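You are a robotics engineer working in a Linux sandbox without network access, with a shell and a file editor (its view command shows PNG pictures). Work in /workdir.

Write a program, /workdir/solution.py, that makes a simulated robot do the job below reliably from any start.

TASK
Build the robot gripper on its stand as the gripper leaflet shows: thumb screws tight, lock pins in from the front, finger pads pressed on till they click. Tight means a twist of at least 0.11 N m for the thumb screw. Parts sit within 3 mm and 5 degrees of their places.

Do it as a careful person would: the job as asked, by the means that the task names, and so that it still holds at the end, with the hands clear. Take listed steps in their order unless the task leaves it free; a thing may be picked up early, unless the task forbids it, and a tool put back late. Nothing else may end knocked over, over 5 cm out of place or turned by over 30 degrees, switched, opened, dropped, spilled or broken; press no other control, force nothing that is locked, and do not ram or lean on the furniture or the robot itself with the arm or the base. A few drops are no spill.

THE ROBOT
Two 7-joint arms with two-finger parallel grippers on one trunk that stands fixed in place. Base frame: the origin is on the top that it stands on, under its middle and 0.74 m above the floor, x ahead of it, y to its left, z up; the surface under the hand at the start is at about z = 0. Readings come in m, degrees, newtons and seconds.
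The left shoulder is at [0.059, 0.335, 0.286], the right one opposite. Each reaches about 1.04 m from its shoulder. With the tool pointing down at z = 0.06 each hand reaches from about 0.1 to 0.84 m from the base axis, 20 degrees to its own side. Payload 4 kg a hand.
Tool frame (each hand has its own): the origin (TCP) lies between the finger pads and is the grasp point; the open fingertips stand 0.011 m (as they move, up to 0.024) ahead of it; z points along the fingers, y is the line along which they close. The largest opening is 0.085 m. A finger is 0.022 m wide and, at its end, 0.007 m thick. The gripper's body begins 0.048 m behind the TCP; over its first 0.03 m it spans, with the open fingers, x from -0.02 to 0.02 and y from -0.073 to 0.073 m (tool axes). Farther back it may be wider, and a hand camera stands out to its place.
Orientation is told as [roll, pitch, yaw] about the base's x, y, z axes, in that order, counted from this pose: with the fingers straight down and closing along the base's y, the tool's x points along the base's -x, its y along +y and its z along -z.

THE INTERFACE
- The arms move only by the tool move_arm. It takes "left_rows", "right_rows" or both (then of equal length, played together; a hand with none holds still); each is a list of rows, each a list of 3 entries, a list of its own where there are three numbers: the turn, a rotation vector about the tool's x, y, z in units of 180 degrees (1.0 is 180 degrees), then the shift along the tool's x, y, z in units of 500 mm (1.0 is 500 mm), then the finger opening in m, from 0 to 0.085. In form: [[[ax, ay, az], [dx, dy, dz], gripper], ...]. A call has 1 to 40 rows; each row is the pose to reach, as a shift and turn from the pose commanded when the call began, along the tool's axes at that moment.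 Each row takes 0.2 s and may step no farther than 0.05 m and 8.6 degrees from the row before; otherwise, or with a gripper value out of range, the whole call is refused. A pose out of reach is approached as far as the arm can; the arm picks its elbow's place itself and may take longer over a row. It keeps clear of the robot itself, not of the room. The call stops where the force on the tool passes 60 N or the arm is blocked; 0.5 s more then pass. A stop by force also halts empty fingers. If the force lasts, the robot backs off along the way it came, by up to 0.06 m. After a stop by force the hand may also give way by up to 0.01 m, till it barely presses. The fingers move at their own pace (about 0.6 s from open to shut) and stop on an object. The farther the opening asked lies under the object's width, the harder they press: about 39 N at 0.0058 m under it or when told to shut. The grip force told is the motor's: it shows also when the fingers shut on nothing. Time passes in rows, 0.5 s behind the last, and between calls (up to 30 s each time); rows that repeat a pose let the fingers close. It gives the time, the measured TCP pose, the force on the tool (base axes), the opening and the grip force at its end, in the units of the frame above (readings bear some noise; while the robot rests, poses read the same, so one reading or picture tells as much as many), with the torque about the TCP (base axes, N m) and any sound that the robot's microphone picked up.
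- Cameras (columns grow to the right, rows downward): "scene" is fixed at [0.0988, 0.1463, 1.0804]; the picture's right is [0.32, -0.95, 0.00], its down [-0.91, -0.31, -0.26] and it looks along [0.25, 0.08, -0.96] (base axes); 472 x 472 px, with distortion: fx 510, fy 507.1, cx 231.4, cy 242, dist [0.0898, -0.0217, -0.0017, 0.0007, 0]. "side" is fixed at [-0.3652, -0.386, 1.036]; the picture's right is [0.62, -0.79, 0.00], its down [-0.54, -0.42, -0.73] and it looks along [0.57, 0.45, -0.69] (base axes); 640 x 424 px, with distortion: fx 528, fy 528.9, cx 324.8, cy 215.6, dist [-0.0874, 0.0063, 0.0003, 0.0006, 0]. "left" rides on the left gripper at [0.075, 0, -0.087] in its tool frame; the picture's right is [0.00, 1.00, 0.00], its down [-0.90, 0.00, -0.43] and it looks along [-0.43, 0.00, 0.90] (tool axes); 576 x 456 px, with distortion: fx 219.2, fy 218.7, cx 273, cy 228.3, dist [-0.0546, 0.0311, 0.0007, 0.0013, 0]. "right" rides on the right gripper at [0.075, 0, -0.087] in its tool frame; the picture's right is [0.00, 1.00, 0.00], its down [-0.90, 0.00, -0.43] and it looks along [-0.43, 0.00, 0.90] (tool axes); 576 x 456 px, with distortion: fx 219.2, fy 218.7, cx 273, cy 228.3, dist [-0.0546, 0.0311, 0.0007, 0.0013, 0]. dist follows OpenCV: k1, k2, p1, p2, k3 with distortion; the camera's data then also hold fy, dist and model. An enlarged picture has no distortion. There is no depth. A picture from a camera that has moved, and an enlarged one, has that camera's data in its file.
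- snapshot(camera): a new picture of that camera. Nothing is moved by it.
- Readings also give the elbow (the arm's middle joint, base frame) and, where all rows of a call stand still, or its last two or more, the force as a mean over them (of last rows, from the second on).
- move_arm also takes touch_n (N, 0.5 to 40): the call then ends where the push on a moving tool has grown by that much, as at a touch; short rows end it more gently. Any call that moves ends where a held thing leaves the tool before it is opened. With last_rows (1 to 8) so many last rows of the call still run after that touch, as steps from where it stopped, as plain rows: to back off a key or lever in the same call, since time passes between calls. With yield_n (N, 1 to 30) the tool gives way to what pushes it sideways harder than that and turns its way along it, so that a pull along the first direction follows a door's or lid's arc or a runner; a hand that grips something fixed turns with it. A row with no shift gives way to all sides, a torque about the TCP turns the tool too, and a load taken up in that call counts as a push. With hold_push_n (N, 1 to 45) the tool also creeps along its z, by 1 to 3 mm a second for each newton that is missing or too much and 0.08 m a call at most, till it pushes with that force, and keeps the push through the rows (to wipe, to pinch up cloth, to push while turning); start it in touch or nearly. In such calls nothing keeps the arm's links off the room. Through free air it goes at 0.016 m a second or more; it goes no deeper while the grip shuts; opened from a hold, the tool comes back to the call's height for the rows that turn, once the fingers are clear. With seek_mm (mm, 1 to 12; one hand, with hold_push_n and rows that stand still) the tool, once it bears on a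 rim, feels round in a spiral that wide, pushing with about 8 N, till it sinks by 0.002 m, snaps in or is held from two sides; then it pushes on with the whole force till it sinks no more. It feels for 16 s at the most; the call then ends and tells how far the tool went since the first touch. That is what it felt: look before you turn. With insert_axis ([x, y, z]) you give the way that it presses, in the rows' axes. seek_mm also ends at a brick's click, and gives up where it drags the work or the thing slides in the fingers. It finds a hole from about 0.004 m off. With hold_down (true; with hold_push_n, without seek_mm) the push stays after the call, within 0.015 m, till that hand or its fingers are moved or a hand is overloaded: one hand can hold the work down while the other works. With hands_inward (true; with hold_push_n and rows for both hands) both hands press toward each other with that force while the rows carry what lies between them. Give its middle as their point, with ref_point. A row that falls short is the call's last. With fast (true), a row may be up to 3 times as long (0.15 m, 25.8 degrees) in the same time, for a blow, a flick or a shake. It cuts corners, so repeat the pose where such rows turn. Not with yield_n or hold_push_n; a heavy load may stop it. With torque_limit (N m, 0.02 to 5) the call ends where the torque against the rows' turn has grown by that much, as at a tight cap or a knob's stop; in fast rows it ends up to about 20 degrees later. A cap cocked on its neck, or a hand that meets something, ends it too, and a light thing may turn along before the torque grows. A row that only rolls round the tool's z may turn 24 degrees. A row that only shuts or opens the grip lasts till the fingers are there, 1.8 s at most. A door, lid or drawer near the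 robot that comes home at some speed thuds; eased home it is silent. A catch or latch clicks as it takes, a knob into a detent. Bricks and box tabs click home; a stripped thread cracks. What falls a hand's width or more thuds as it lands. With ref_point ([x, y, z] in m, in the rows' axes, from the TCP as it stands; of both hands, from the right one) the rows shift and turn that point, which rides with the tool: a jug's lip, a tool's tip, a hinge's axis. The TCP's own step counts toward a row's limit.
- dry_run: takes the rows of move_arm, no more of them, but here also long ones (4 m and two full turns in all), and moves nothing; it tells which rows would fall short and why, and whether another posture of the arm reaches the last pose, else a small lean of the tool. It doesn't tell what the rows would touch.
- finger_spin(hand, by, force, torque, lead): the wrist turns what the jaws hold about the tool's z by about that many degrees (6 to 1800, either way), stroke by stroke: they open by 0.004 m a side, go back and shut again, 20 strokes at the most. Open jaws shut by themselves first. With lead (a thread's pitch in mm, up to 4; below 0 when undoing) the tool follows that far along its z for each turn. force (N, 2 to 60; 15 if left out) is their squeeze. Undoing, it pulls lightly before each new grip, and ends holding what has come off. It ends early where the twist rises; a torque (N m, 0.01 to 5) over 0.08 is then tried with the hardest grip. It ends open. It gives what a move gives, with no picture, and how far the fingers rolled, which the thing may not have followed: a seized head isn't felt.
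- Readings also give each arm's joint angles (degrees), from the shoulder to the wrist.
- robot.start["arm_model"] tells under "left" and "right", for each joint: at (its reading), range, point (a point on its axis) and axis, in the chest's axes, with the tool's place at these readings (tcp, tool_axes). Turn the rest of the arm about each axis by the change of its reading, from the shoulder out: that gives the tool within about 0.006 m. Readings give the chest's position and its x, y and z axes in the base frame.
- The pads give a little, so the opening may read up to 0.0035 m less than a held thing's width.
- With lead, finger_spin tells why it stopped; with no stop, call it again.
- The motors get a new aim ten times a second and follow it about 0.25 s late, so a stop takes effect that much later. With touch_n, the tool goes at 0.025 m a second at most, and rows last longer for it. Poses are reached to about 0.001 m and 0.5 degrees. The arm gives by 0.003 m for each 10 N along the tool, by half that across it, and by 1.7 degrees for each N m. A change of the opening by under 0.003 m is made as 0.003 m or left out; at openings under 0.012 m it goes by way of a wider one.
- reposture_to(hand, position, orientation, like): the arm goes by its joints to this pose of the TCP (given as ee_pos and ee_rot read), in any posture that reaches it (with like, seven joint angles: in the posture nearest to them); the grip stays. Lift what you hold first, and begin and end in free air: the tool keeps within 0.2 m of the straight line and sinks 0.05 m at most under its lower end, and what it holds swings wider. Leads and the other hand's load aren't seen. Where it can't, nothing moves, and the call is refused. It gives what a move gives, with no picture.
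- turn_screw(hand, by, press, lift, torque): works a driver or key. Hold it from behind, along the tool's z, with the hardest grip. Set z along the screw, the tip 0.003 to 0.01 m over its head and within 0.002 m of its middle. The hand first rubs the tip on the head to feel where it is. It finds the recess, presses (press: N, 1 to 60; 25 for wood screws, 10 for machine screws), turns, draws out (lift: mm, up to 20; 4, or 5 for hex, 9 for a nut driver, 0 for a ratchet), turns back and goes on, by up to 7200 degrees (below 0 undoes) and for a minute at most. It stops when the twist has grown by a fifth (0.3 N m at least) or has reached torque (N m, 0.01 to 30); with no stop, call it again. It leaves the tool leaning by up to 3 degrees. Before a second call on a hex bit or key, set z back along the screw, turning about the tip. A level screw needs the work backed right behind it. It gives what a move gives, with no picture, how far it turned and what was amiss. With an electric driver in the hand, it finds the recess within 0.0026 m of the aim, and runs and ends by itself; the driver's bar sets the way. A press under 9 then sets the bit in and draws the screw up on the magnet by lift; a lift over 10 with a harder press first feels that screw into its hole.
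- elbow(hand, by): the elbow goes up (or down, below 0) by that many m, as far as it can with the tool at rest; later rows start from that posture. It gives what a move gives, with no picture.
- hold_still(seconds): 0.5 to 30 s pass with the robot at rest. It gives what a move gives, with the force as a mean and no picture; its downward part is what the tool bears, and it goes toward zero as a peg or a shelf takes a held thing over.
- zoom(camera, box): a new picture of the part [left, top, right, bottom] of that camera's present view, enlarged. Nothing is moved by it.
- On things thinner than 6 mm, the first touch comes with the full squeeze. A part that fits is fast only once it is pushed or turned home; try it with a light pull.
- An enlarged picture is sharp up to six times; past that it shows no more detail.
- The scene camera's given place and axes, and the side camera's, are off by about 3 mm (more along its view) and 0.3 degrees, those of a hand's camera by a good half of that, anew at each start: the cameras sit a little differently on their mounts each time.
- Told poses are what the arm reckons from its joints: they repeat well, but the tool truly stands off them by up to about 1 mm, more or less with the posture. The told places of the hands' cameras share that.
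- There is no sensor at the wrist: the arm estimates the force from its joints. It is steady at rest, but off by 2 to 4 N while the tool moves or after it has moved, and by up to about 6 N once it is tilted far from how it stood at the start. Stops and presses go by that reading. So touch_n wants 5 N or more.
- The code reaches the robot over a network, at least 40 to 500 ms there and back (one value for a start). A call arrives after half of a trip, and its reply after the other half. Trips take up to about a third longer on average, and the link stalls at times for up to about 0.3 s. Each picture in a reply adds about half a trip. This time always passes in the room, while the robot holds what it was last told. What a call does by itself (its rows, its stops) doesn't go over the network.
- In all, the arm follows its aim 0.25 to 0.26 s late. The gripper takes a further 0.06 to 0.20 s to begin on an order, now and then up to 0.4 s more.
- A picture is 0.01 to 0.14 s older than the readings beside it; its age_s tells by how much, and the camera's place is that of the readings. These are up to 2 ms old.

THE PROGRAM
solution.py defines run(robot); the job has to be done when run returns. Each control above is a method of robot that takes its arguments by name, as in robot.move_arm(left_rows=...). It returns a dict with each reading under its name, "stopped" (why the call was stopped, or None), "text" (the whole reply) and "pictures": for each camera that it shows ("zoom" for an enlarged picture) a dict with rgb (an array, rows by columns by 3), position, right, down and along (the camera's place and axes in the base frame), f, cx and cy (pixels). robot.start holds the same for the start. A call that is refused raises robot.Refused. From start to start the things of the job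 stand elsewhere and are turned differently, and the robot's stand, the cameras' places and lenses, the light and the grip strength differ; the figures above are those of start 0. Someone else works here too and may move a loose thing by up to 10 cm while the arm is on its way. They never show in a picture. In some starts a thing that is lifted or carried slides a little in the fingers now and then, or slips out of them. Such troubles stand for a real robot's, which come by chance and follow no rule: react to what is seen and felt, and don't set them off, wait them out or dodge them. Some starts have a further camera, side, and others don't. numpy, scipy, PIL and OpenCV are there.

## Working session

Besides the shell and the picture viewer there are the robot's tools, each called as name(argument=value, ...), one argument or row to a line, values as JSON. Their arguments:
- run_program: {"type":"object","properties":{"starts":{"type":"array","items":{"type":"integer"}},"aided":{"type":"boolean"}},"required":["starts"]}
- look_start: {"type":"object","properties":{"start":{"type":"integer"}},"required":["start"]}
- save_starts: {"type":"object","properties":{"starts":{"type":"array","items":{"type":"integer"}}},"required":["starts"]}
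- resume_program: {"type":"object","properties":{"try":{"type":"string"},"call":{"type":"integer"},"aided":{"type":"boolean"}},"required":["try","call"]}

Start 0 reads:
time: 0.0
left_ee_pos: [0.4012, 0.5235, 0.3204]
left_ee_rot: [0.0, 0.0, 0.1]
left_force: [0.0, 0.0, 0.0]
left_ft_torque: [0.0, 0.0, 0.0]
left_width: 0.0852
left_gripper_force: 0.1
left_joint angles: [-9.5, 11.9, 25.3, 91.5, -5.2, 77.8, -144.7]
left_elbow: [0.1471, 0.3509, 0.6972]
right_ee_pos: [0.3756, 0.0219, 0.3263]
right_ee_rot: [0.0, 0.0, 0.0]
right_force: [0.0, 0.0, 0.0]
right_ft_torque: [0.0, 0.0, 0.0]
right_width: 0.0852
right_gripper_force: 0.1
right_joint angles: [48.7, 22.4, 1.3, 74.7, -0.5, 82.9, 132.5]
right_elbow: [0.1699, -0.213, 0.675]
chest position: [0.0, 0.0001, 0.2859]
chest axes: [[1.0, 0.0004, 0.0], [-0.0004, 1.0, 0.0], [0.0, 0.0, 1.0]]
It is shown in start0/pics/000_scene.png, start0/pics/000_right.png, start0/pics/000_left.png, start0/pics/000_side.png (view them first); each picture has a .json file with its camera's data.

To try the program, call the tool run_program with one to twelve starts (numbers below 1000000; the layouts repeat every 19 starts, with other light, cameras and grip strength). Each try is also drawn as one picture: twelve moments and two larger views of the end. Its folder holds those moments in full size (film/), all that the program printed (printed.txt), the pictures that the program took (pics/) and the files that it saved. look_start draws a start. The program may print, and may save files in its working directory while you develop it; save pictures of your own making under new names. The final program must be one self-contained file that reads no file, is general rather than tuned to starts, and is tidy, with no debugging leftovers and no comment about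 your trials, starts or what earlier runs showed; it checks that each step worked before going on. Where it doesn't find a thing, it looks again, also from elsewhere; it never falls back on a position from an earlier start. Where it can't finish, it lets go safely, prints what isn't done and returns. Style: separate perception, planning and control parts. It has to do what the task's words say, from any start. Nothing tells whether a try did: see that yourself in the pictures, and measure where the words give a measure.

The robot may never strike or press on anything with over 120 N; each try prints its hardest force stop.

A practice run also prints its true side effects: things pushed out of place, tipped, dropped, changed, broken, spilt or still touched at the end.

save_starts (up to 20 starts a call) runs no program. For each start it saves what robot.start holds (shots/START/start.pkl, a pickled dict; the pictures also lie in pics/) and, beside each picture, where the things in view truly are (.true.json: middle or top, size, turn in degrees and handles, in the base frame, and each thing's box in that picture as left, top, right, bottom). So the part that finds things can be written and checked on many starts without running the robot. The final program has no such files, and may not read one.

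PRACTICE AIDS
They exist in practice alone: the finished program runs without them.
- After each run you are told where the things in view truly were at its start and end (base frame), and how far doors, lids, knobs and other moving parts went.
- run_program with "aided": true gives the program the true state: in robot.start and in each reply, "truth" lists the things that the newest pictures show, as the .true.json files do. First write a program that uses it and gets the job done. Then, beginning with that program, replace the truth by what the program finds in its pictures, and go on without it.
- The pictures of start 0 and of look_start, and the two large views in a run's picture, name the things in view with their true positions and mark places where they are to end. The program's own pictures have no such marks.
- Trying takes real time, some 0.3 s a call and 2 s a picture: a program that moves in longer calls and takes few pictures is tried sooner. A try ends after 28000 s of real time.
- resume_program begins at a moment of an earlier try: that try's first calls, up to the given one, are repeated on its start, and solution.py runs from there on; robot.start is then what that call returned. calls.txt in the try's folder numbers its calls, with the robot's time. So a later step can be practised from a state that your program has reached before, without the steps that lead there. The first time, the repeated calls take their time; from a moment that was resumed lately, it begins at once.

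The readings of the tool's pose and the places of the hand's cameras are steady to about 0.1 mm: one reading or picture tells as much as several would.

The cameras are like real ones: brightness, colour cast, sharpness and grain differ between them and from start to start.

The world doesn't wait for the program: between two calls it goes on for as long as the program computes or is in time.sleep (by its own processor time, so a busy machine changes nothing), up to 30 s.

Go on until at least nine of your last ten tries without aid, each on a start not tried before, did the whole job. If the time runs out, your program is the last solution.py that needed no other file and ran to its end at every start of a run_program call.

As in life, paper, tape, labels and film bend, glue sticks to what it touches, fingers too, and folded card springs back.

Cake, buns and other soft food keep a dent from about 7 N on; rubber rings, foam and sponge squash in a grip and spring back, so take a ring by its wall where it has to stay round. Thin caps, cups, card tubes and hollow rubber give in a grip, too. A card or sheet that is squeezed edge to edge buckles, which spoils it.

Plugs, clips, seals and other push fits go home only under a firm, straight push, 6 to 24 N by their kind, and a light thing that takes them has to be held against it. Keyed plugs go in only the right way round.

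```bash
cd /workdir; ls -laR . | head -50; for f in start0/pics/*.json; do echo $f; cat $f; echo; done; nproc; free -g; python3 -V
```

```text
.:
total 16
drwxr-xr-x  4 agent agent 4096 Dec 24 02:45 .
drwxr-xr-x 22 root  root  4096 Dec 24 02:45 ..
drwxr-xr-x  2 agent agent 4096 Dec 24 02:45 pics
drwxr-xr-x  3 agent agent 4096 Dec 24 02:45 start0

./pics:
total 8
drwxr-xr-x 2 agent agent 4096 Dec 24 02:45 .
drwxr-xr-x 4 agent agent 4096 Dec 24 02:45 ..

./start0:
total 12
drwxr-xr-x 3 agent agent 4096 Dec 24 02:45 .
drwxr-xr-x 4 agent agent 4096 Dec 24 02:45 ..
drwxr-xr-x 2 agent agent 4096 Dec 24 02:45 pics

./start0/pics:
total 1488
drwxr-xr-x 2 agent agent   4096 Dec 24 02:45 .
drwxr-xr-x 3 agent agent   4096 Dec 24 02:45 ..
-rw-r--r-- 1 agent agent    273 Jan  1  1970 000_left.json
-rw-r--r-- 1 agent agent 408247 Jan  1  1970 000_left.png
-rw-r--r-- 1 agent agent    272 Jan  1  1970 000_right.json
-rw-r--r-- 1 agent agent 408112 Jan  1  1970 000_right.png
-rw-r--r-- 1 agent agent    276 Jan  1  1970 000_scene.json
-rw-r--r-- 1 agent agent 294528 Jan  1  1970 000_scene.png
-rw-r--r-- 1 agent agent    275 Jan  1  1970 000_side.json
-rw-r--r-- 1 agent agent 380977 Jan  1  1970 000_side.png
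start0/pics/000_left.json
{"position": [0.3278, 0.524, 0.4078], "right": [-0.0043, 1.0, -0.0002], "down": [0.9023, 0.0039, 0.4312], "along": [0.4312, 0.0017, -0.9023], "f": 219.2, "cx": 273.0, "cy": 228.3, "fy": 218.7, "dist": [-0.0546, 0.0311, 0.0007, 0.0013, 0], "model": "radial", "age_s": 0.031}
start0/pics/000_right.json
{"position": [0.2995, 0.0206, 0.4139], "right": [-0.0028, 1.0, 0.0006], "down": [0.9024, 0.0023, 0.4309], "along": [0.4309, 0.0018, -0.9024], "f": 219.2, "cx": 273.0, "cy": 228.3, "fy": 218.7, "dist": [-0.0546, 0.0311, 0.0007, 0.0013, 0], "model": "radial", "age_s": 0.04}
start0/pics/000_scene.json
{"position": [0.0988, 0.1463, 1.0804], "right": [0.3192, -0.9477, 0.0], "down": [-0.914, -0.3079, -0.2643], "along": [0.2505, 0.0844, -0.9644], "f": 510.0, "cx": 231.4, "cy": 242.0, "fy": 507.1, "dist": [0.0898, -0.0217, -0.0017, 0.0007, 0], "model": "radial", "age_s": 0.025}
start0/pics/000_side.json
{"position": [-0.3652, -0.386, 1.036], "right": [0.6189, -0.7854, 0.0], "down": [-0.5383, -0.4242, -0.7282], "along": [0.572, 0.4507, -0.6853], "f": 528.0, "cx": 324.8, "cy": 215.6, "fy": 528.9, "dist": [-0.0874, 0.0063, 0.0003, 0.0006, 0], "model": "radial", "age_s": 0.021}
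2
               total        used        free      shared  buff/cache   available
Mem:               3           0           3           0           0           3
Swap:              0           0           0
Python 3.13.15
```

View /workdir/start0/pics/000_scene.png

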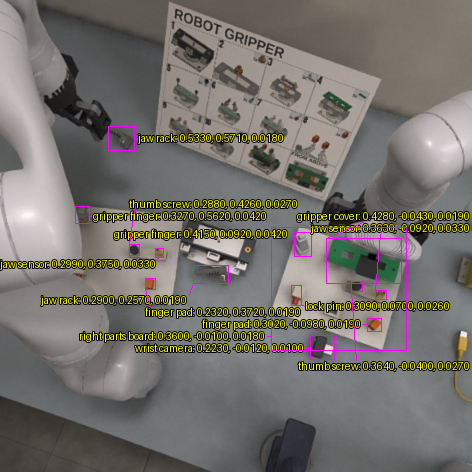

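View /workdir/start0/pics/000_right.png

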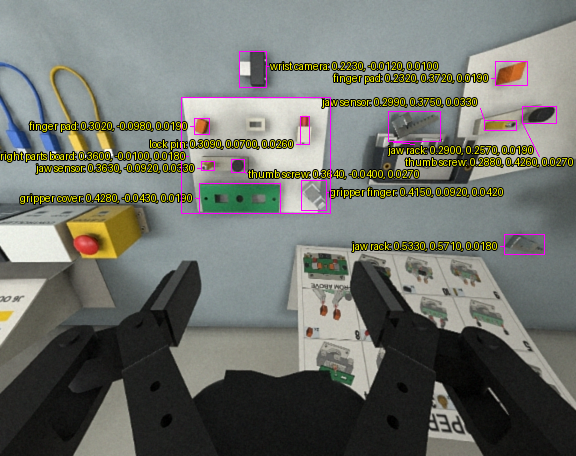

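View /workdir/start0/pics/000_left.png

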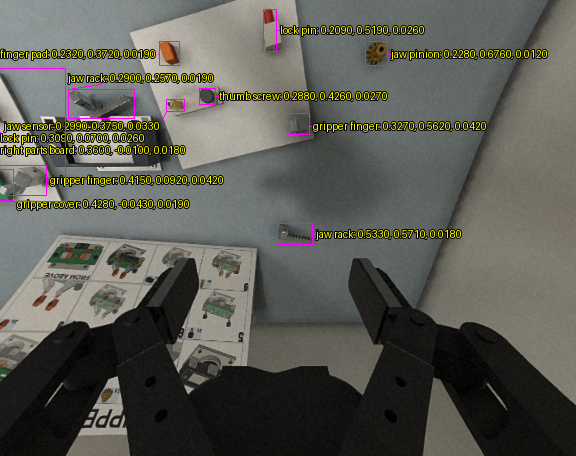

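View /workdir/start0/pics/000_side.png

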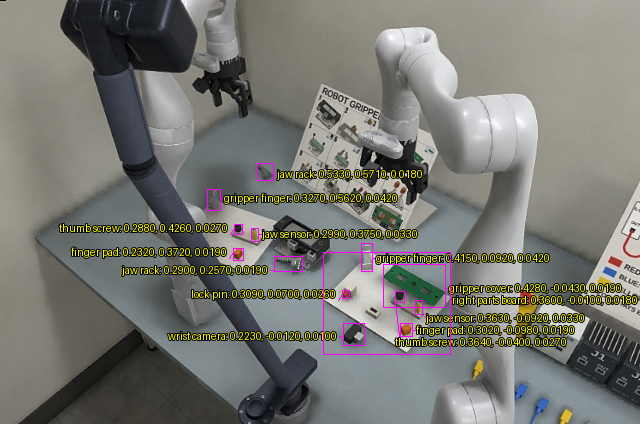

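save_starts(
  starts=[0,1,2,3,4,5,6,7,8,9,10,11,12,13,14,15,16,17,18],
)

```text
shots/0: start.pkl, pics/000_scene.true.json, pics/000_right.true.json, pics/000_left.true.json, pics/000_side.true.json
shots/1: start.pkl, pics/000_scene.true.json, pics/000_right.true.json, pics/000_left.true.json, pics/000_side.true.json
shots/2: start.pkl, pics/000_scene.true.json, pics/000_right.true.json, pics/000_left.true.json, pics/000_side.true.json
shots/3: start.pkl, pics/000_scene.true.json, pics/000_right.true.json, pics/000_left.true.json, pics/000_side.true.json
shots/4: start.pkl, pics/000_scene.true.json, pics/000_right.true.json, pics/000_left.true.json, pics/000_side.true.json
shots/5: start.pkl, pics/000_scene.true.json, pics/000_right.true.json, pics/000_left.true.json, pics/000_side.true.json
shots/6: start.pkl, pics/000_scene.true.json, pics/000_right.true.json, pics/000_left.true.json, pics/000_side.true.json
shots/7: start.pkl, pics/000_scene.true.json, pics/000_right.true.json, pics/000_left.true.json, pics/000_side.true.json
shots/8: start.pkl, pics/000_scene.true.json, pics/000_right.true.json, pics/000_left.true.json, pics/000_side.true.json
shots/9: start.pkl, pics/000_scene.true.json, pics/000_right.true.json, pics/000_left.true.json, pics/000_side.true.json
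shots/10: start.pkl, pics/000_scene.true.json, pics/000_right.true.json, pics/000_left.true.json, pics/000_side.true.json
shots/11: start.pkl, pics/000_scene.true.json, pics/000_right.true.json, pics/000_left.true.json, pics/000_side.true.json
shots/12: start.pkl, pics/000_scene.true.json, pics/000_right.true.json, pics/000_left.true.json, pics/000_side.true.json
shots/13: start.pkl, pics/000_scene.true.json, pics/000_right.true.json, pics/000_left.true.json, pics/000_side.true.json
shots/14: start.pkl, pics/000_scene.true.json, pics/000_right.true.json, pics/000_left.true.json, pics/000_side.true.json
shots/15: start.pkl, pics/000_scene.true.json, pics/000_right.true.json, pics/000_left.true.json, pics/000_side.true.json
shots/16: start.pkl, pics/000_scene.true.json, pics/000_right.true.json, pics/000_left.true.json, pics/000_side.true.json
shots/17: start.pkl, pics/000_scene.true.json, pics/000_right.true.json, pics/000_left.true.json, pics/000_side.true.json
shots/18: start.pkl, pics/000_scene.true.json, pics/000_right.true.json, pics/000_left.true.json, pics/000_side.true.json
```

```bash
cd /workdir; cat > solution.py <<'E'
import numpy as np
from PIL import Image
def run(robot):
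    print(robot.start.keys())
    print(robot.start['text'])
    print(robot.start['arm_model'])
    print(robot.start.get('truth'))
    k=0
    for box in ([150,0,390,210],[160,0,280,120],[260,30,380,150],[150,80,270,200],[250,100,370,220],[170,220,270,300]):
        r=robot.zoom(camera='scene',box=box)
        print(r['text'])
        print({k:(v if k!='rgb' else v.shape) for k,v in r['pictures']['zoom'].items()})
E
```

```text
(no output)
```

run_program(
  starts=[0],
  aided=true,
)

```text
start 0: the program ran to its end; ended at 4 s after 6 calls; force stops 0; side effects: none; picture: runs/002_start0/film.png
truly, at the start (base frame, m): jaw rack middle [0.533, 0.571, 0.018], turned 80.0 degrees; gripper finger middle [0.327, 0.562, 0.042], turned -77.0 degrees; lock pin middle [0.209, 0.519, 0.026], turned -77.0 degrees; jaw sensor middle [0.299, 0.375, 0.033], turned -77.0 degrees; jaw rack middle [0.29, 0.257, 0.019], turned 115.0 degrees; gripper finger middle [0.415, 0.092, 0.042], turned 45.0 degrees; lock pin middle [0.309, 0.07, 0.026], turned -91.0 degrees; jaw sensor middle [0.363, -0.092, 0.033], turned -91.0 degrees; jaw pinion middle [0.228, 0.676, 0.012], turned -72.0 degrees; gripper cover middle [0.428, -0.043, 0.019], turned -91.0 degrees; wrist camera middle [0.223, -0.012, 0.01], turned 179.0 degrees; finger pad middle [0.232, 0.372, 0.019], turned -77.0 degrees; thumb screw middle [0.288, 0.426, 0.027], turned 103.0 degrees; finger pad middle [0.302, -0.098, 0.019], turned 65.0 degrees; thumb screw middle [0.364, -0.04, 0.027], turned 89.0 degrees; right parts board middle [0.36, -0.01, 0.018], turned -91.0 degrees
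truly, at the end (base frame, m): jaw rack middle [0.533, 0.571, 0.018], turned 80.0 degrees; gripper finger middle [0.327, 0.562, 0.042], turned -77.0 degrees; lock pin middle [0.209, 0.519, 0.026], turned -77.0 degrees; jaw sensor middle [0.299, 0.375, 0.033], turned -77.0 degrees; jaw rack middle [0.29, 0.257, 0.019], turned 115.0 degrees; gripper finger middle [0.415, 0.092, 0.042], turned 45.0 degrees; lock pin middle [0.309, 0.07, 0.026], turned -91.0 degrees; jaw sensor middle [0.363, -0.092, 0.033], turned -91.0 degrees; jaw pinion middle [0.228, 0.676, 0.012], turned -72.0 degrees; gripper cover middle [0.428, -0.043, 0.019], turned -91.0 degrees; wrist camera middle [0.223, -0.012, 0.01], turned 179.0 degrees; finger pad middle [0.232, 0.372, 0.019], turned -77.0 degrees; thumb screw middle [0.288, 0.426, 0.027], turned 103.0 degrees; finger pad middle [0.302, -0.098, 0.019], turned 65.0 degrees; thumb screw middle [0.364, -0.04, 0.027], turned 89.0 degrees; right parts board middle [0.36, -0.01, 0.018], turned -91.0 degrees
e': [0.232, 0.372, 0.019], 'size': [0.015, 0.021, 0.022], 'yaw': -77.0, 'tilt': 0, 'foot_top_z': [0.008, 0.03]}, {'name': 'thumb screw', 'centre': [0.288, 0.426, 0.027], 'size': [0.02, 0.02, 0.035], 'yaw': 103.0, 'tilt': 0, 'foot_top_z': [0.009, 0.044]}, {'name': 'finger pad', 'centre': [0.302, -0.098, 0.019], 'size': [0.015, 0.021, 0.022], 'yaw': 65.0, 'tilt': 0, 'foot_top_z': [0.008, 0.03]}, {'name': 'thumb screw', 'centre': [0.364, -0.04, 0.027], 'size': [0.02, 0.02, 0.035], 'yaw': 89.0, 'tilt': 0, 'foot_top_z': [0.009, 0.044]}, {'name': 'right parts board', 'centre': [0.36, -0.01, 0.018], 'size': [0.24, 0.2, 0.036], 'yaw': -91.0, 'tilt': 0, 'foot_top_z': [0.0, 0.036]}]
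1.98 times; it has an f, cx and cy of its own
{'position': array([0.0988, 0.1463, 1.0804]), 'right': array([ 0.3192, -0.9477,  0.    ]), 'down': array([-0.914 , -0.3079, -0.2643]), 'along': array([ 0.2505,  0.0844, -0.9644]), 'f': 1010.0, 'cx': 160.7, 'cy': 472.7, 'age_s': 0.027, 'rgb': (472, 472, 3)}
3.96 times; it has an f, cx and cy of its own
{'position': array([0.0988, 0.1463, 1.0804]), 'right': array([ 0.3192, -0.9477,  0.    ]), 'down': array([-0.914 , -0.3079, -0.2643]), 'along': array([ 0.2505,  0.0844, -0.9644]), 'f': 2020.8, 'cx': 280.8, 'cy': 945.8, 'age_s': 0.03, 'rgb': (472, 472, 3)}
3.97 times; it has an f, cx and cy of its own
{'position': array([0.0988, 0.1463, 1.0804]), 'right': array([ 0.3192, -0.9477,  0.    ]), 'down': array([-0.914 , -0.3079, -0.2643]), 'along': array([ 0.2505,  0.0844, -0.9644]), 'f': 2024.9, 'cx': -111.6, 'cy': 833.7, 'age_s': 0.036, 'rgb': (472, 472, 3)}
3.94 times; it has an f, cx and cy of its own
{'position': array([0.0988, 0.1463, 1.0804]), 'right': array([ 0.3192, -0.9477,  0.    ]), 'down': array([-0.914 , -0.3079, -0.2643]), 'along': array([ 0.2505,  0.0844, -0.9644]), 'f': 2009.9, 'cx': 319.9, 'cy': 636.5, 'age_s': 0.022, 'rgb': (472, 472, 3)}
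3.94 times; it has an f, cx and cy of its own
{'position': array([0.0988, 0.1463, 1.0804]), 'right': array([ 0.3192, -0.9477,  0.    ]), 'down': array([-0.914 , -0.3079, -0.2643]), 'along': array([ 0.2505,  0.0844, -0.9644]), 'f': 2011.3, 'cx': -71.7, 'cy': 558.4, 'age_s': 0.038, 'rgb': (472, 472, 3)}
4.72 times; it has an f, cx and cy of its own
{'position': array([0.0988, 0.1463, 1.0804]), 'right': array([ 0.3192, -0.9477,  0.    ]), 'down': array([-0.914 , -0.3079, -0.2643]), 'along': array([ 0.2505,  0.0844, -0.9644]), 'f': 2409.0, 'cx': 289.8, 'cy': 150.3, 'age_s': 0.044, 'rgb': (472, 472, 3)}
```

```bash
cd /workdir; ls -R runs shots/0; cat runs/002_start0/printed.txt; cat runs/002_start0/calls.txt; cat shots/0/pics/000_scene.true.json; pip list 2>/dev/null; which gcc g++ cc
```

```text
runs:
002_start0

runs/002_start0:
calls.txt
film
film.png
pics
printed.txt
solution.py

runs/002_start0/film:
00_0s.png
01_0s.png
02_0s.png
03_0s.png
04_0s.png
05_0s.png
06_4s.png
07_4s.png
08_4s.png
09_4s.png
10_4s.png
11_4s.png

runs/002_start0/pics:
000_left.json
000_left.png
000_right.json
000_right.png
000_scene.json
000_scene.png
000_side.json
000_side.png
001_zoom.json
001_zoom.png
002_zoom.json
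002_zoom.png
003_zoom.json
003_zoom.png
004_zoom.json
004_zoom.png
005_zoom.json
005_zoom.png
006_zoom.json
006_zoom.png

shots/0:
pics
start.pkl

shots/0/pics:
000_left.json
000_left.png
000_left.true.json
000_right.json
000_right.png
000_right.true.json
000_scene.json
000_scene.png
000_scene.true.json
000_side.json
000_side.png
000_side.true.json
dict_keys(['stopped', 'text', 'time', 'left_ee_pos', 'left_ee_rot', 'left_force', 'left_ft_torque', 'left_width', 'left_gripper_force', 'left_joint angles', 'left_elbow', 'right_ee_pos', 'right_ee_rot', 'right_force', 'right_ft_torque', 'right_width', 'right_gripper_force', 'right_joint angles', 'right_elbow', 'chest position', 'chest axes', 'truth', 'pictures', 'arm_model'])
time: 0.0
left_ee_pos: [0.4012, 0.5235, 0.3204]
left_ee_rot: [0.0, 0.0, 0.1]
left_force: [0.0, 0.0, 0.0]
left_ft_torque: [0.0, 0.0, 0.0]
left_width: 0.0852
left_gripper_force: 0.1
left_joint angles: [-9.5, 11.9, 25.3, 91.5, -5.2, 77.8, -144.7]
left_elbow: [0.1471, 0.3509, 0.6972]
right_ee_pos: [0.3756, 0.0219, 0.3263]
right_ee_rot: [0.0, 0.0, 0.0]
right_force: [0.0, 0.0, 0.0]
right_ft_torque: [0.0, 0.0, 0.0]
right_width: 0.0852
right_gripper_force: 0.1
right_joint angles: [48.7, 22.4, 1.3, 74.7, -0.5, 82.9, 132.5]
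right_elbow: [0.1699, -0.213, 0.675]
chest position: [0.0, 0.0001, 0.2859]
chest axes: [[1.0, 0.0004, 0.0], [-0.0004, 1.0, 0.0], [0.0, 0.0, 1.0]]
{'left': {'at': [-9.46, 11.91, 25.35, 91.47, -5.2, 77.77, -144.67], 'range': [[-175.0, 175.0], [-126.0, 126.0], [-175.0, 175.0], [2.0, 145.0], [-175.0, 175.0], [-117.0, 117.0], [-175.0, 175.0]], 'point': [[0.06, 0.33, -0.1283], [0.0591, 0.3353, 0.0], [0.1009, 0.3487, 0.2059], [0.1473, 0.3506, 0.4112], [0.3169, 0.4635, 0.3665], [0.4013, 0.5234, 0.3441], [0.4015, 0.5232, 0.1767]], 'axis': [[0.0, 0.0, -1.0], [-0.1644, 0.9864, 0.0], [0.2035, 0.0339, 0.9785], [-0.5618, 0.8225, 0.0883], [0.7964, 0.5666, -0.2115], [-0.5798, 0.8148, -0.0003], [0.0004, -0.0001, -1.0]], 'slides': [False, False, False, False, False, False, False], 'tcp': [0.4016, 0.5232, 0.0346], 'tool_axes': [[-1.0, -0.0019, -0.0004], [-0.0019, 1.0, -0.0001], [0.0004, -0.0001, -1.0]]}, 'right': {'at': [48.72, 22.37, 1.25, 74.74, -0.49, 82.88, 132.52], 'range': [[-175.0, 175.0], [-126.0, 126.0], [-175.0, 175.0], [2.0, 145.0], [-175.0, 175.0], [-117.0, 117.0], [-175.0, 175.0]], 'point': [[0.06, -0.33, -0.1283], [0.064, -0.3335, 0.0], [0.1216, -0.2776, 0.1946], [0.1698, -0.2131, 0.3891], [0.3048, -0.0563, 0.3633], [0.3757, 0.0213, 0.3502], [0.3755, 0.0215, 0.1827]], 'axis': [[0.0, 0.0, 1.0], [-0.7515, 0.6597, 0.0], [-0.2511, -0.286, -0.9248], [-0.738, 0.6747, -0.0083], [-0.6703, -0.7317, 0.1236], [-0.7373, 0.6755, 0.0001], [-0.0001, -0.0004, 1.0]], 'slides': [False, False, False, False, False, False, False], 'tcp': [0.3756, 0.0215, 0.0407], 'tool_axes': [[-1.0, -0.0004, -0.0001], [-0.0004, 1.0, 0.0004], [0.0001, 0.0004, -1.0]]}}
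[{'name': 'jaw rack', 'centre': [0.533, 0.571, 0.018], 'size': [0.072, 0.03, 0.036], 'yaw': 80.0, 'tilt': 0, 'foot_top_z': [0.0, 0.036]}, {'name': 'gripper finger', 'centre': [0.327, 0.562, 0.042], 'size': [0.033, 0.026, 0.068], 'yaw': -77.0, 'tilt': 0, 'foot_top_z': [0.008, 0.076]}, {'name': 'lock pin', 'centre': [0.209, 0.519, 0.026], 'size': [0.013, 0.013, 0.043], 'yaw': -77.0, 'tilt': 91, 'foot_top_z': [0.019, 0.033]}, {'name': 'jaw sensor', 'centre': [0.299, 0.375, 0.033], 'size': [0.012, 0.01, 0.049], 'yaw': -77.0, 'tilt': 0, 'foot_top_z': [0.008, 0.057]}, {'name': 'jaw rack', 'centre': [0.29, 0.257, 0.019], 'size': [0.072, 0.03, 0.036], 'yaw': 115.0, 'tilt': 22, 'foot_top_z': [-0.007, 0.046]}, {'name': 'gripper finger', 'centre': [0.415, 0.092, 0.042], 'size': [0.033, 0.026, 0.068], 'yaw': 45.0, 'tilt': 0, 'foot_top_z': [0.008, 0.076]}, {'name': 'lock pin', 'centre': [0.309, 0.07, 0.026], 'size': [0.013, 0.013, 0.043], 'yaw': -91.0, 'tilt': 91, 'foot_top_z': [0.019, 0.033]}, {'name': 'jaw sensor', 'centre': [0.363, -0.092, 0.033], 'size': [0.012, 0.01, 0.049], 'yaw': -91.0, 'tilt': 0, 'foot_top_z': [0.008, 0.057]}, {'name': 'jaw pinion', 'centre': [0.228, 0.676, 0.012], 'size': [0.027, 0.027, 0.024], 'yaw': -72.0, 'tilt': 0, 'foot_top_z': [0.0, 0.024]}, {'name': 'gripper cover', 'centre': [0.428, -0.043, 0.019], 'size': [0.148, 0.054, 0.005], 'yaw': -91.0, 'tilt': 0, 'foot_top_z': [0.016, 0.021]}, {'name': 'wrist camera', 'centre': [0.223, -0.012, 0.01], 'size': [0.044, 0.02, 0.038], 'yaw': 179.0, 'tilt': 90, 'foot_top_z': [0.0, 0.02]}, {'name': 'finger pad', 'centre': [0.232, 0.372, 0.019], 'size': [0.015, 0.021, 0.022], 'yaw': -77.0, 'tilt': 0, 'foot_top_z': [0.008, 0.03]}, {'name': 'thumb screw', 'centre': [0.288, 0.426, 0.027], 'size': [0.02, 0.02, 0.035], 'yaw':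 103.0, 'tilt': 0, 'foot_top_z': [0.009, 0.044]}, {'name': 'finger pad', 'centre': [0.302, -0.098, 0.019], 'size': [0.015, 0.021, 0.022], 'yaw': 65.0, 'tilt': 0, 'foot_top_z': [0.008, 0.03]}, {'name': 'thumb screw', 'centre': [0.364, -0.04, 0.027], 'size': [0.02, 0.02, 0.035], 'yaw': 89.0, 'tilt': 0, 'foot_top_z': [0.009, 0.044]}, {'name': 'right parts board', 'centre': [0.36, -0.01, 0.018], 'size': [0.24, 0.2, 0.036], 'yaw': -91.0, 'tilt': 0, 'foot_top_z': [0.0, 0.036]}]
1.98 times; it has an f, cx and cy of its own
{'position': array([0.0988, 0.1463, 1.0804]), 'right': array([ 0.3192, -0.9477,  0.    ]), 'down': array([-0.914 , -0.3079, -0.2643]), 'along': array([ 0.2505,  0.0844, -0.9644]), 'f': 1010.0, 'cx': 160.7, 'cy': 472.7, 'age_s': 0.027, 'rgb': (472, 472, 3)}
3.96 times; it has an f, cx and cy of its own
{'position': array([0.0988, 0.1463, 1.0804]), 'right': array([ 0.3192, -0.9477,  0.    ]), 'down': array([-0.914 , -0.3079, -0.2643]), 'along': array([ 0.2505,  0.0844, -0.9644]), 'f': 2020.8, 'cx': 280.8, 'cy': 945.8, 'age_s': 0.03, 'rgb': (472, 472, 3)}
3.97 times; it has an f, cx and cy of its own
{'position': array([0.0988, 0.1463, 1.0804]), 'right': array([ 0.3192, -0.9477,  0.    ]), 'down': array([-0.914 , -0.3079, -0.2643]), 'along': array([ 0.2505,  0.0844, -0.9644]), 'f': 2024.9, 'cx': -111.6, 'cy': 833.7, 'age_s': 0.036, 'rgb': (472, 472, 3)}
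3.94 times; it has an f, cx and cy of its own
{'position': array([0.0988, 0.1463, 1.0804]), 'right': array([ 0.3192, -0.9477,  0.    ]), 'down': array([-0.914 , -0.3079, -0.2643]), 'along': array([ 0.2505,  0.0844, -0.9644]), 'f': 2009.9, 'cx': 319.9, 'cy': 636.5, 'age_s': 0.022, 'rgb': (472, 472, 3)}
3.94 times; it has an f, cx and cy of its own
{'position': array([0.0988, 0.1463, 1.0804]), 'right': array([ 0.3192, -0.9477,  0.    ]), 'down': array([-0.914 , -0.3079, -0.2643]), 'along': array([ 0.2505,  0.0844, -0.9644]), 'f': 2011.3, 'cx': -71.7, 'cy': 558.4, 'age_s': 0.038, 'rgb': (472, 472, 3)}
4.72 times; it has an f, cx and cy of its own
{'position': array([0.0988, 0.1463, 1.0804]), 'right': array([ 0.3192, -0.9477,  0.    ]), 'down': array([-0.914 , -0.3079, -0.2643]), 'along': array([ 0.2505,  0.0844, -0.9644]), 'f': 2409.0, 'cx': 289.8, 'cy': 150.3, 'age_s': 0.044, 'rgb': (472, 472, 3)}
1 0.3 s zoom
2 1.0 s zoom
3 1.7 s zoom
4 2.3 s zoom
5 3.0 s zoom
6 3.7 s zoom
{"time_s": 0.0, "things": [{"name": "jaw rack", "centre": [0.533, 0.571, 0.018], "size": [0.072, 0.03, 0.036], "yaw": 80.0, "tilt": 0, "foot_top_z": [0.0, 0.036], "box": [108, 126, 134, 150]}, {"name": "gripper finger", "centre": [0.327, 0.562, 0.042], "size": [0.033, 0.026, 0.068], "yaw": -77.0, "tilt": 0, "foot_top_z": [0.008, 0.076], "box": [75, 206, 89, 223]}, {"name": "lock pin", "centre": [0.209, 0.519, 0.026], "size": [0.013, 0.013, 0.043], "yaw": -77.0, "tilt": 91, "foot_top_z": [0.019, 0.033]}, {"name": "jaw sensor", "centre": [0.299, 0.375, 0.033], "size": [0.012, 0.01, 0.049], "yaw": -77.0, "tilt": 0, "foot_top_z": [0.008, 0.057], "box": [155, 248, 163, 257]}, {"name": "jaw rack", "centre": [0.29, 0.257, 0.019], "size": [0.072, 0.03, 0.036], "yaw": 115.0, "tilt": 22, "foot_top_z": [-0.007, 0.046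], "box": [193, 265, 228, 283]}, {"name": "gripper finger", "centre": [0.415, 0.092, 0.042], "size": [0.033, 0.026, 0.068], "yaw": 45.0, "tilt": 0, "foot_top_z": [0.008, 0.076], "box": [294, 232, 311, 256]}, {"name": "lock pin", "centre": [0.309, 0.07, 0.026], "size": [0.013, 0.013, 0.043], "yaw": -91.0, "tilt": 91, "foot_top_z": [0.019, 0.033], "box": [291, 285, 301, 305]}, {"name": "jaw sensor", "centre": [0.363, -0.092, 0.033], "size": [0.012, 0.01, 0.049], "yaw": -91.0, "tilt": 0, "foot_top_z": [0.008, 0.057], "box": [375, 290, 386, 299]}, {"name": "jaw pinion", "centre": [0.228, 0.676, 0.012], "size": [0.027, 0.027, 0.024], "yaw": -72.0, "tilt": 0, "foot_top_z": [0.0, 0.024]}, {"name": "gripper cover", "centre": [0.428, -0.043, 0.019], "size": [0.148, 0.054, 0.005], "yaw": -91.0, "tilt": 0, "foot_top_z": [0.016, 0.021], "box": [326, 238, 401, 283]}, {"name": "wrist camera", "centre": [0.223, -0.012, 0.01], "size": [0.044, 0.02, 0.038], "yaw": 179.0, "tilt": 90, "foot_top_z": [0.0, 0.02], "box": [310, 335, 334, 359]}, {"name": "finger pad", "centre": [0.232, 0.372, 0.019], "size": [0.015, 0.021, 0.022], "yaw": -77.0, "tilt": 0, "foot_top_z": [0.008, 0.03], "box": [145, 278, 155, 289]}, {"name": "thumb screw", "centre": [0.288, 0.426, 0.027], "size": [0.02, 0.02, 0.035], "yaw": 103.0, "tilt": 0, "foot_top_z": [0.009, 0.044], "box": [129, 244, 139, 255]}, {"name": "finger pad", "centre": [0.302, -0.098, 0.019], "size": [0.015, 0.021, 0.022], "yaw": 65.0, "tilt": 0, "foot_top_z": [0.008, 0.03], "box": [367, 318, 381, 331]}, {"name": "thumb screw", "centre": [0.364, -0.04, 0.027], "size": [0.02, 0.02, 0.035], "yaw": 89.0, "tilt": 0, "foot_top_z": [0.009, 0.044], "box": [351, 281, 362, 291]}, {"name": "right parts board", "centre": [0.36, -0.01, 0.018], "size": [0.24, 0.2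, 0.036], "yaw": -91.0, "tilt": 0, "foot_top_z": [0.0, 0.036], "box": [271, 227, 406, 350]}]}which: no gcc in (/usr/local/sbin:/usr/local/bin:/usr/sbin:/usr/bin:/sbin:/bin)
which: no g++ in (/usr/local/sbin:/usr/local/bin:/usr/sbin:/usr/bin:/sbin:/bin)
which: no cc in (/usr/local/sbin:/usr/local/bin:/usr/sbin:/usr/bin:/sbin:/bin)
```

```bash
cd /workdir; mkdir -p tmp; cat > mont.py <<'E'
import sys
from PIL import Image
# usage: mont.py out cols scale files...
out=sys.argv[1]; cols=int(sys.argv[2]); sc=float(sys.argv[3]); fs=sys.argv[4:]
ims=[Image.open(f).convert('RGB') for f in fs]
ims=[i.resize((int(i.width*sc),int(i.height*sc)),Image.LANCZOS) for i in ims]
w=max(i.width for i in ims); h=max(i.height for i in ims)
rows=(len(ims)+cols-1)//cols
M=Image.new('RGB',(w*cols,h*rows))
for k,i in enumerate(ims): M.paste(i,((k%cols)*w,(k//cols)*h))
M.save(out)
E
python3 mont.py tmp/a.png 2 1.6 runs/002_start0/pics/00{2,3,4,5}_zoom.png; python3 mont.py tmp/b.png 2 1.6 runs/002_start0/pics/00{1,6}_zoom.png;python3 -c "
import cv2,scipy,numpy;print(cv2.__version__,scipy.__version__,numpy.__version__)
import pkgutil;print([m.name for m in pkgutil.iter_modules() if 'site-packages' in str(m.module_finder)])"
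```

```text
4.12.0 1.16.1 2.3.5
['OpenGL', 'PIL', 'absl', 'etils', 'fsspec', 'glfw', 'importlib_resources', 'mujoco', 'numpy', 'scipy', 'typing_extensions', 'zipp']
```

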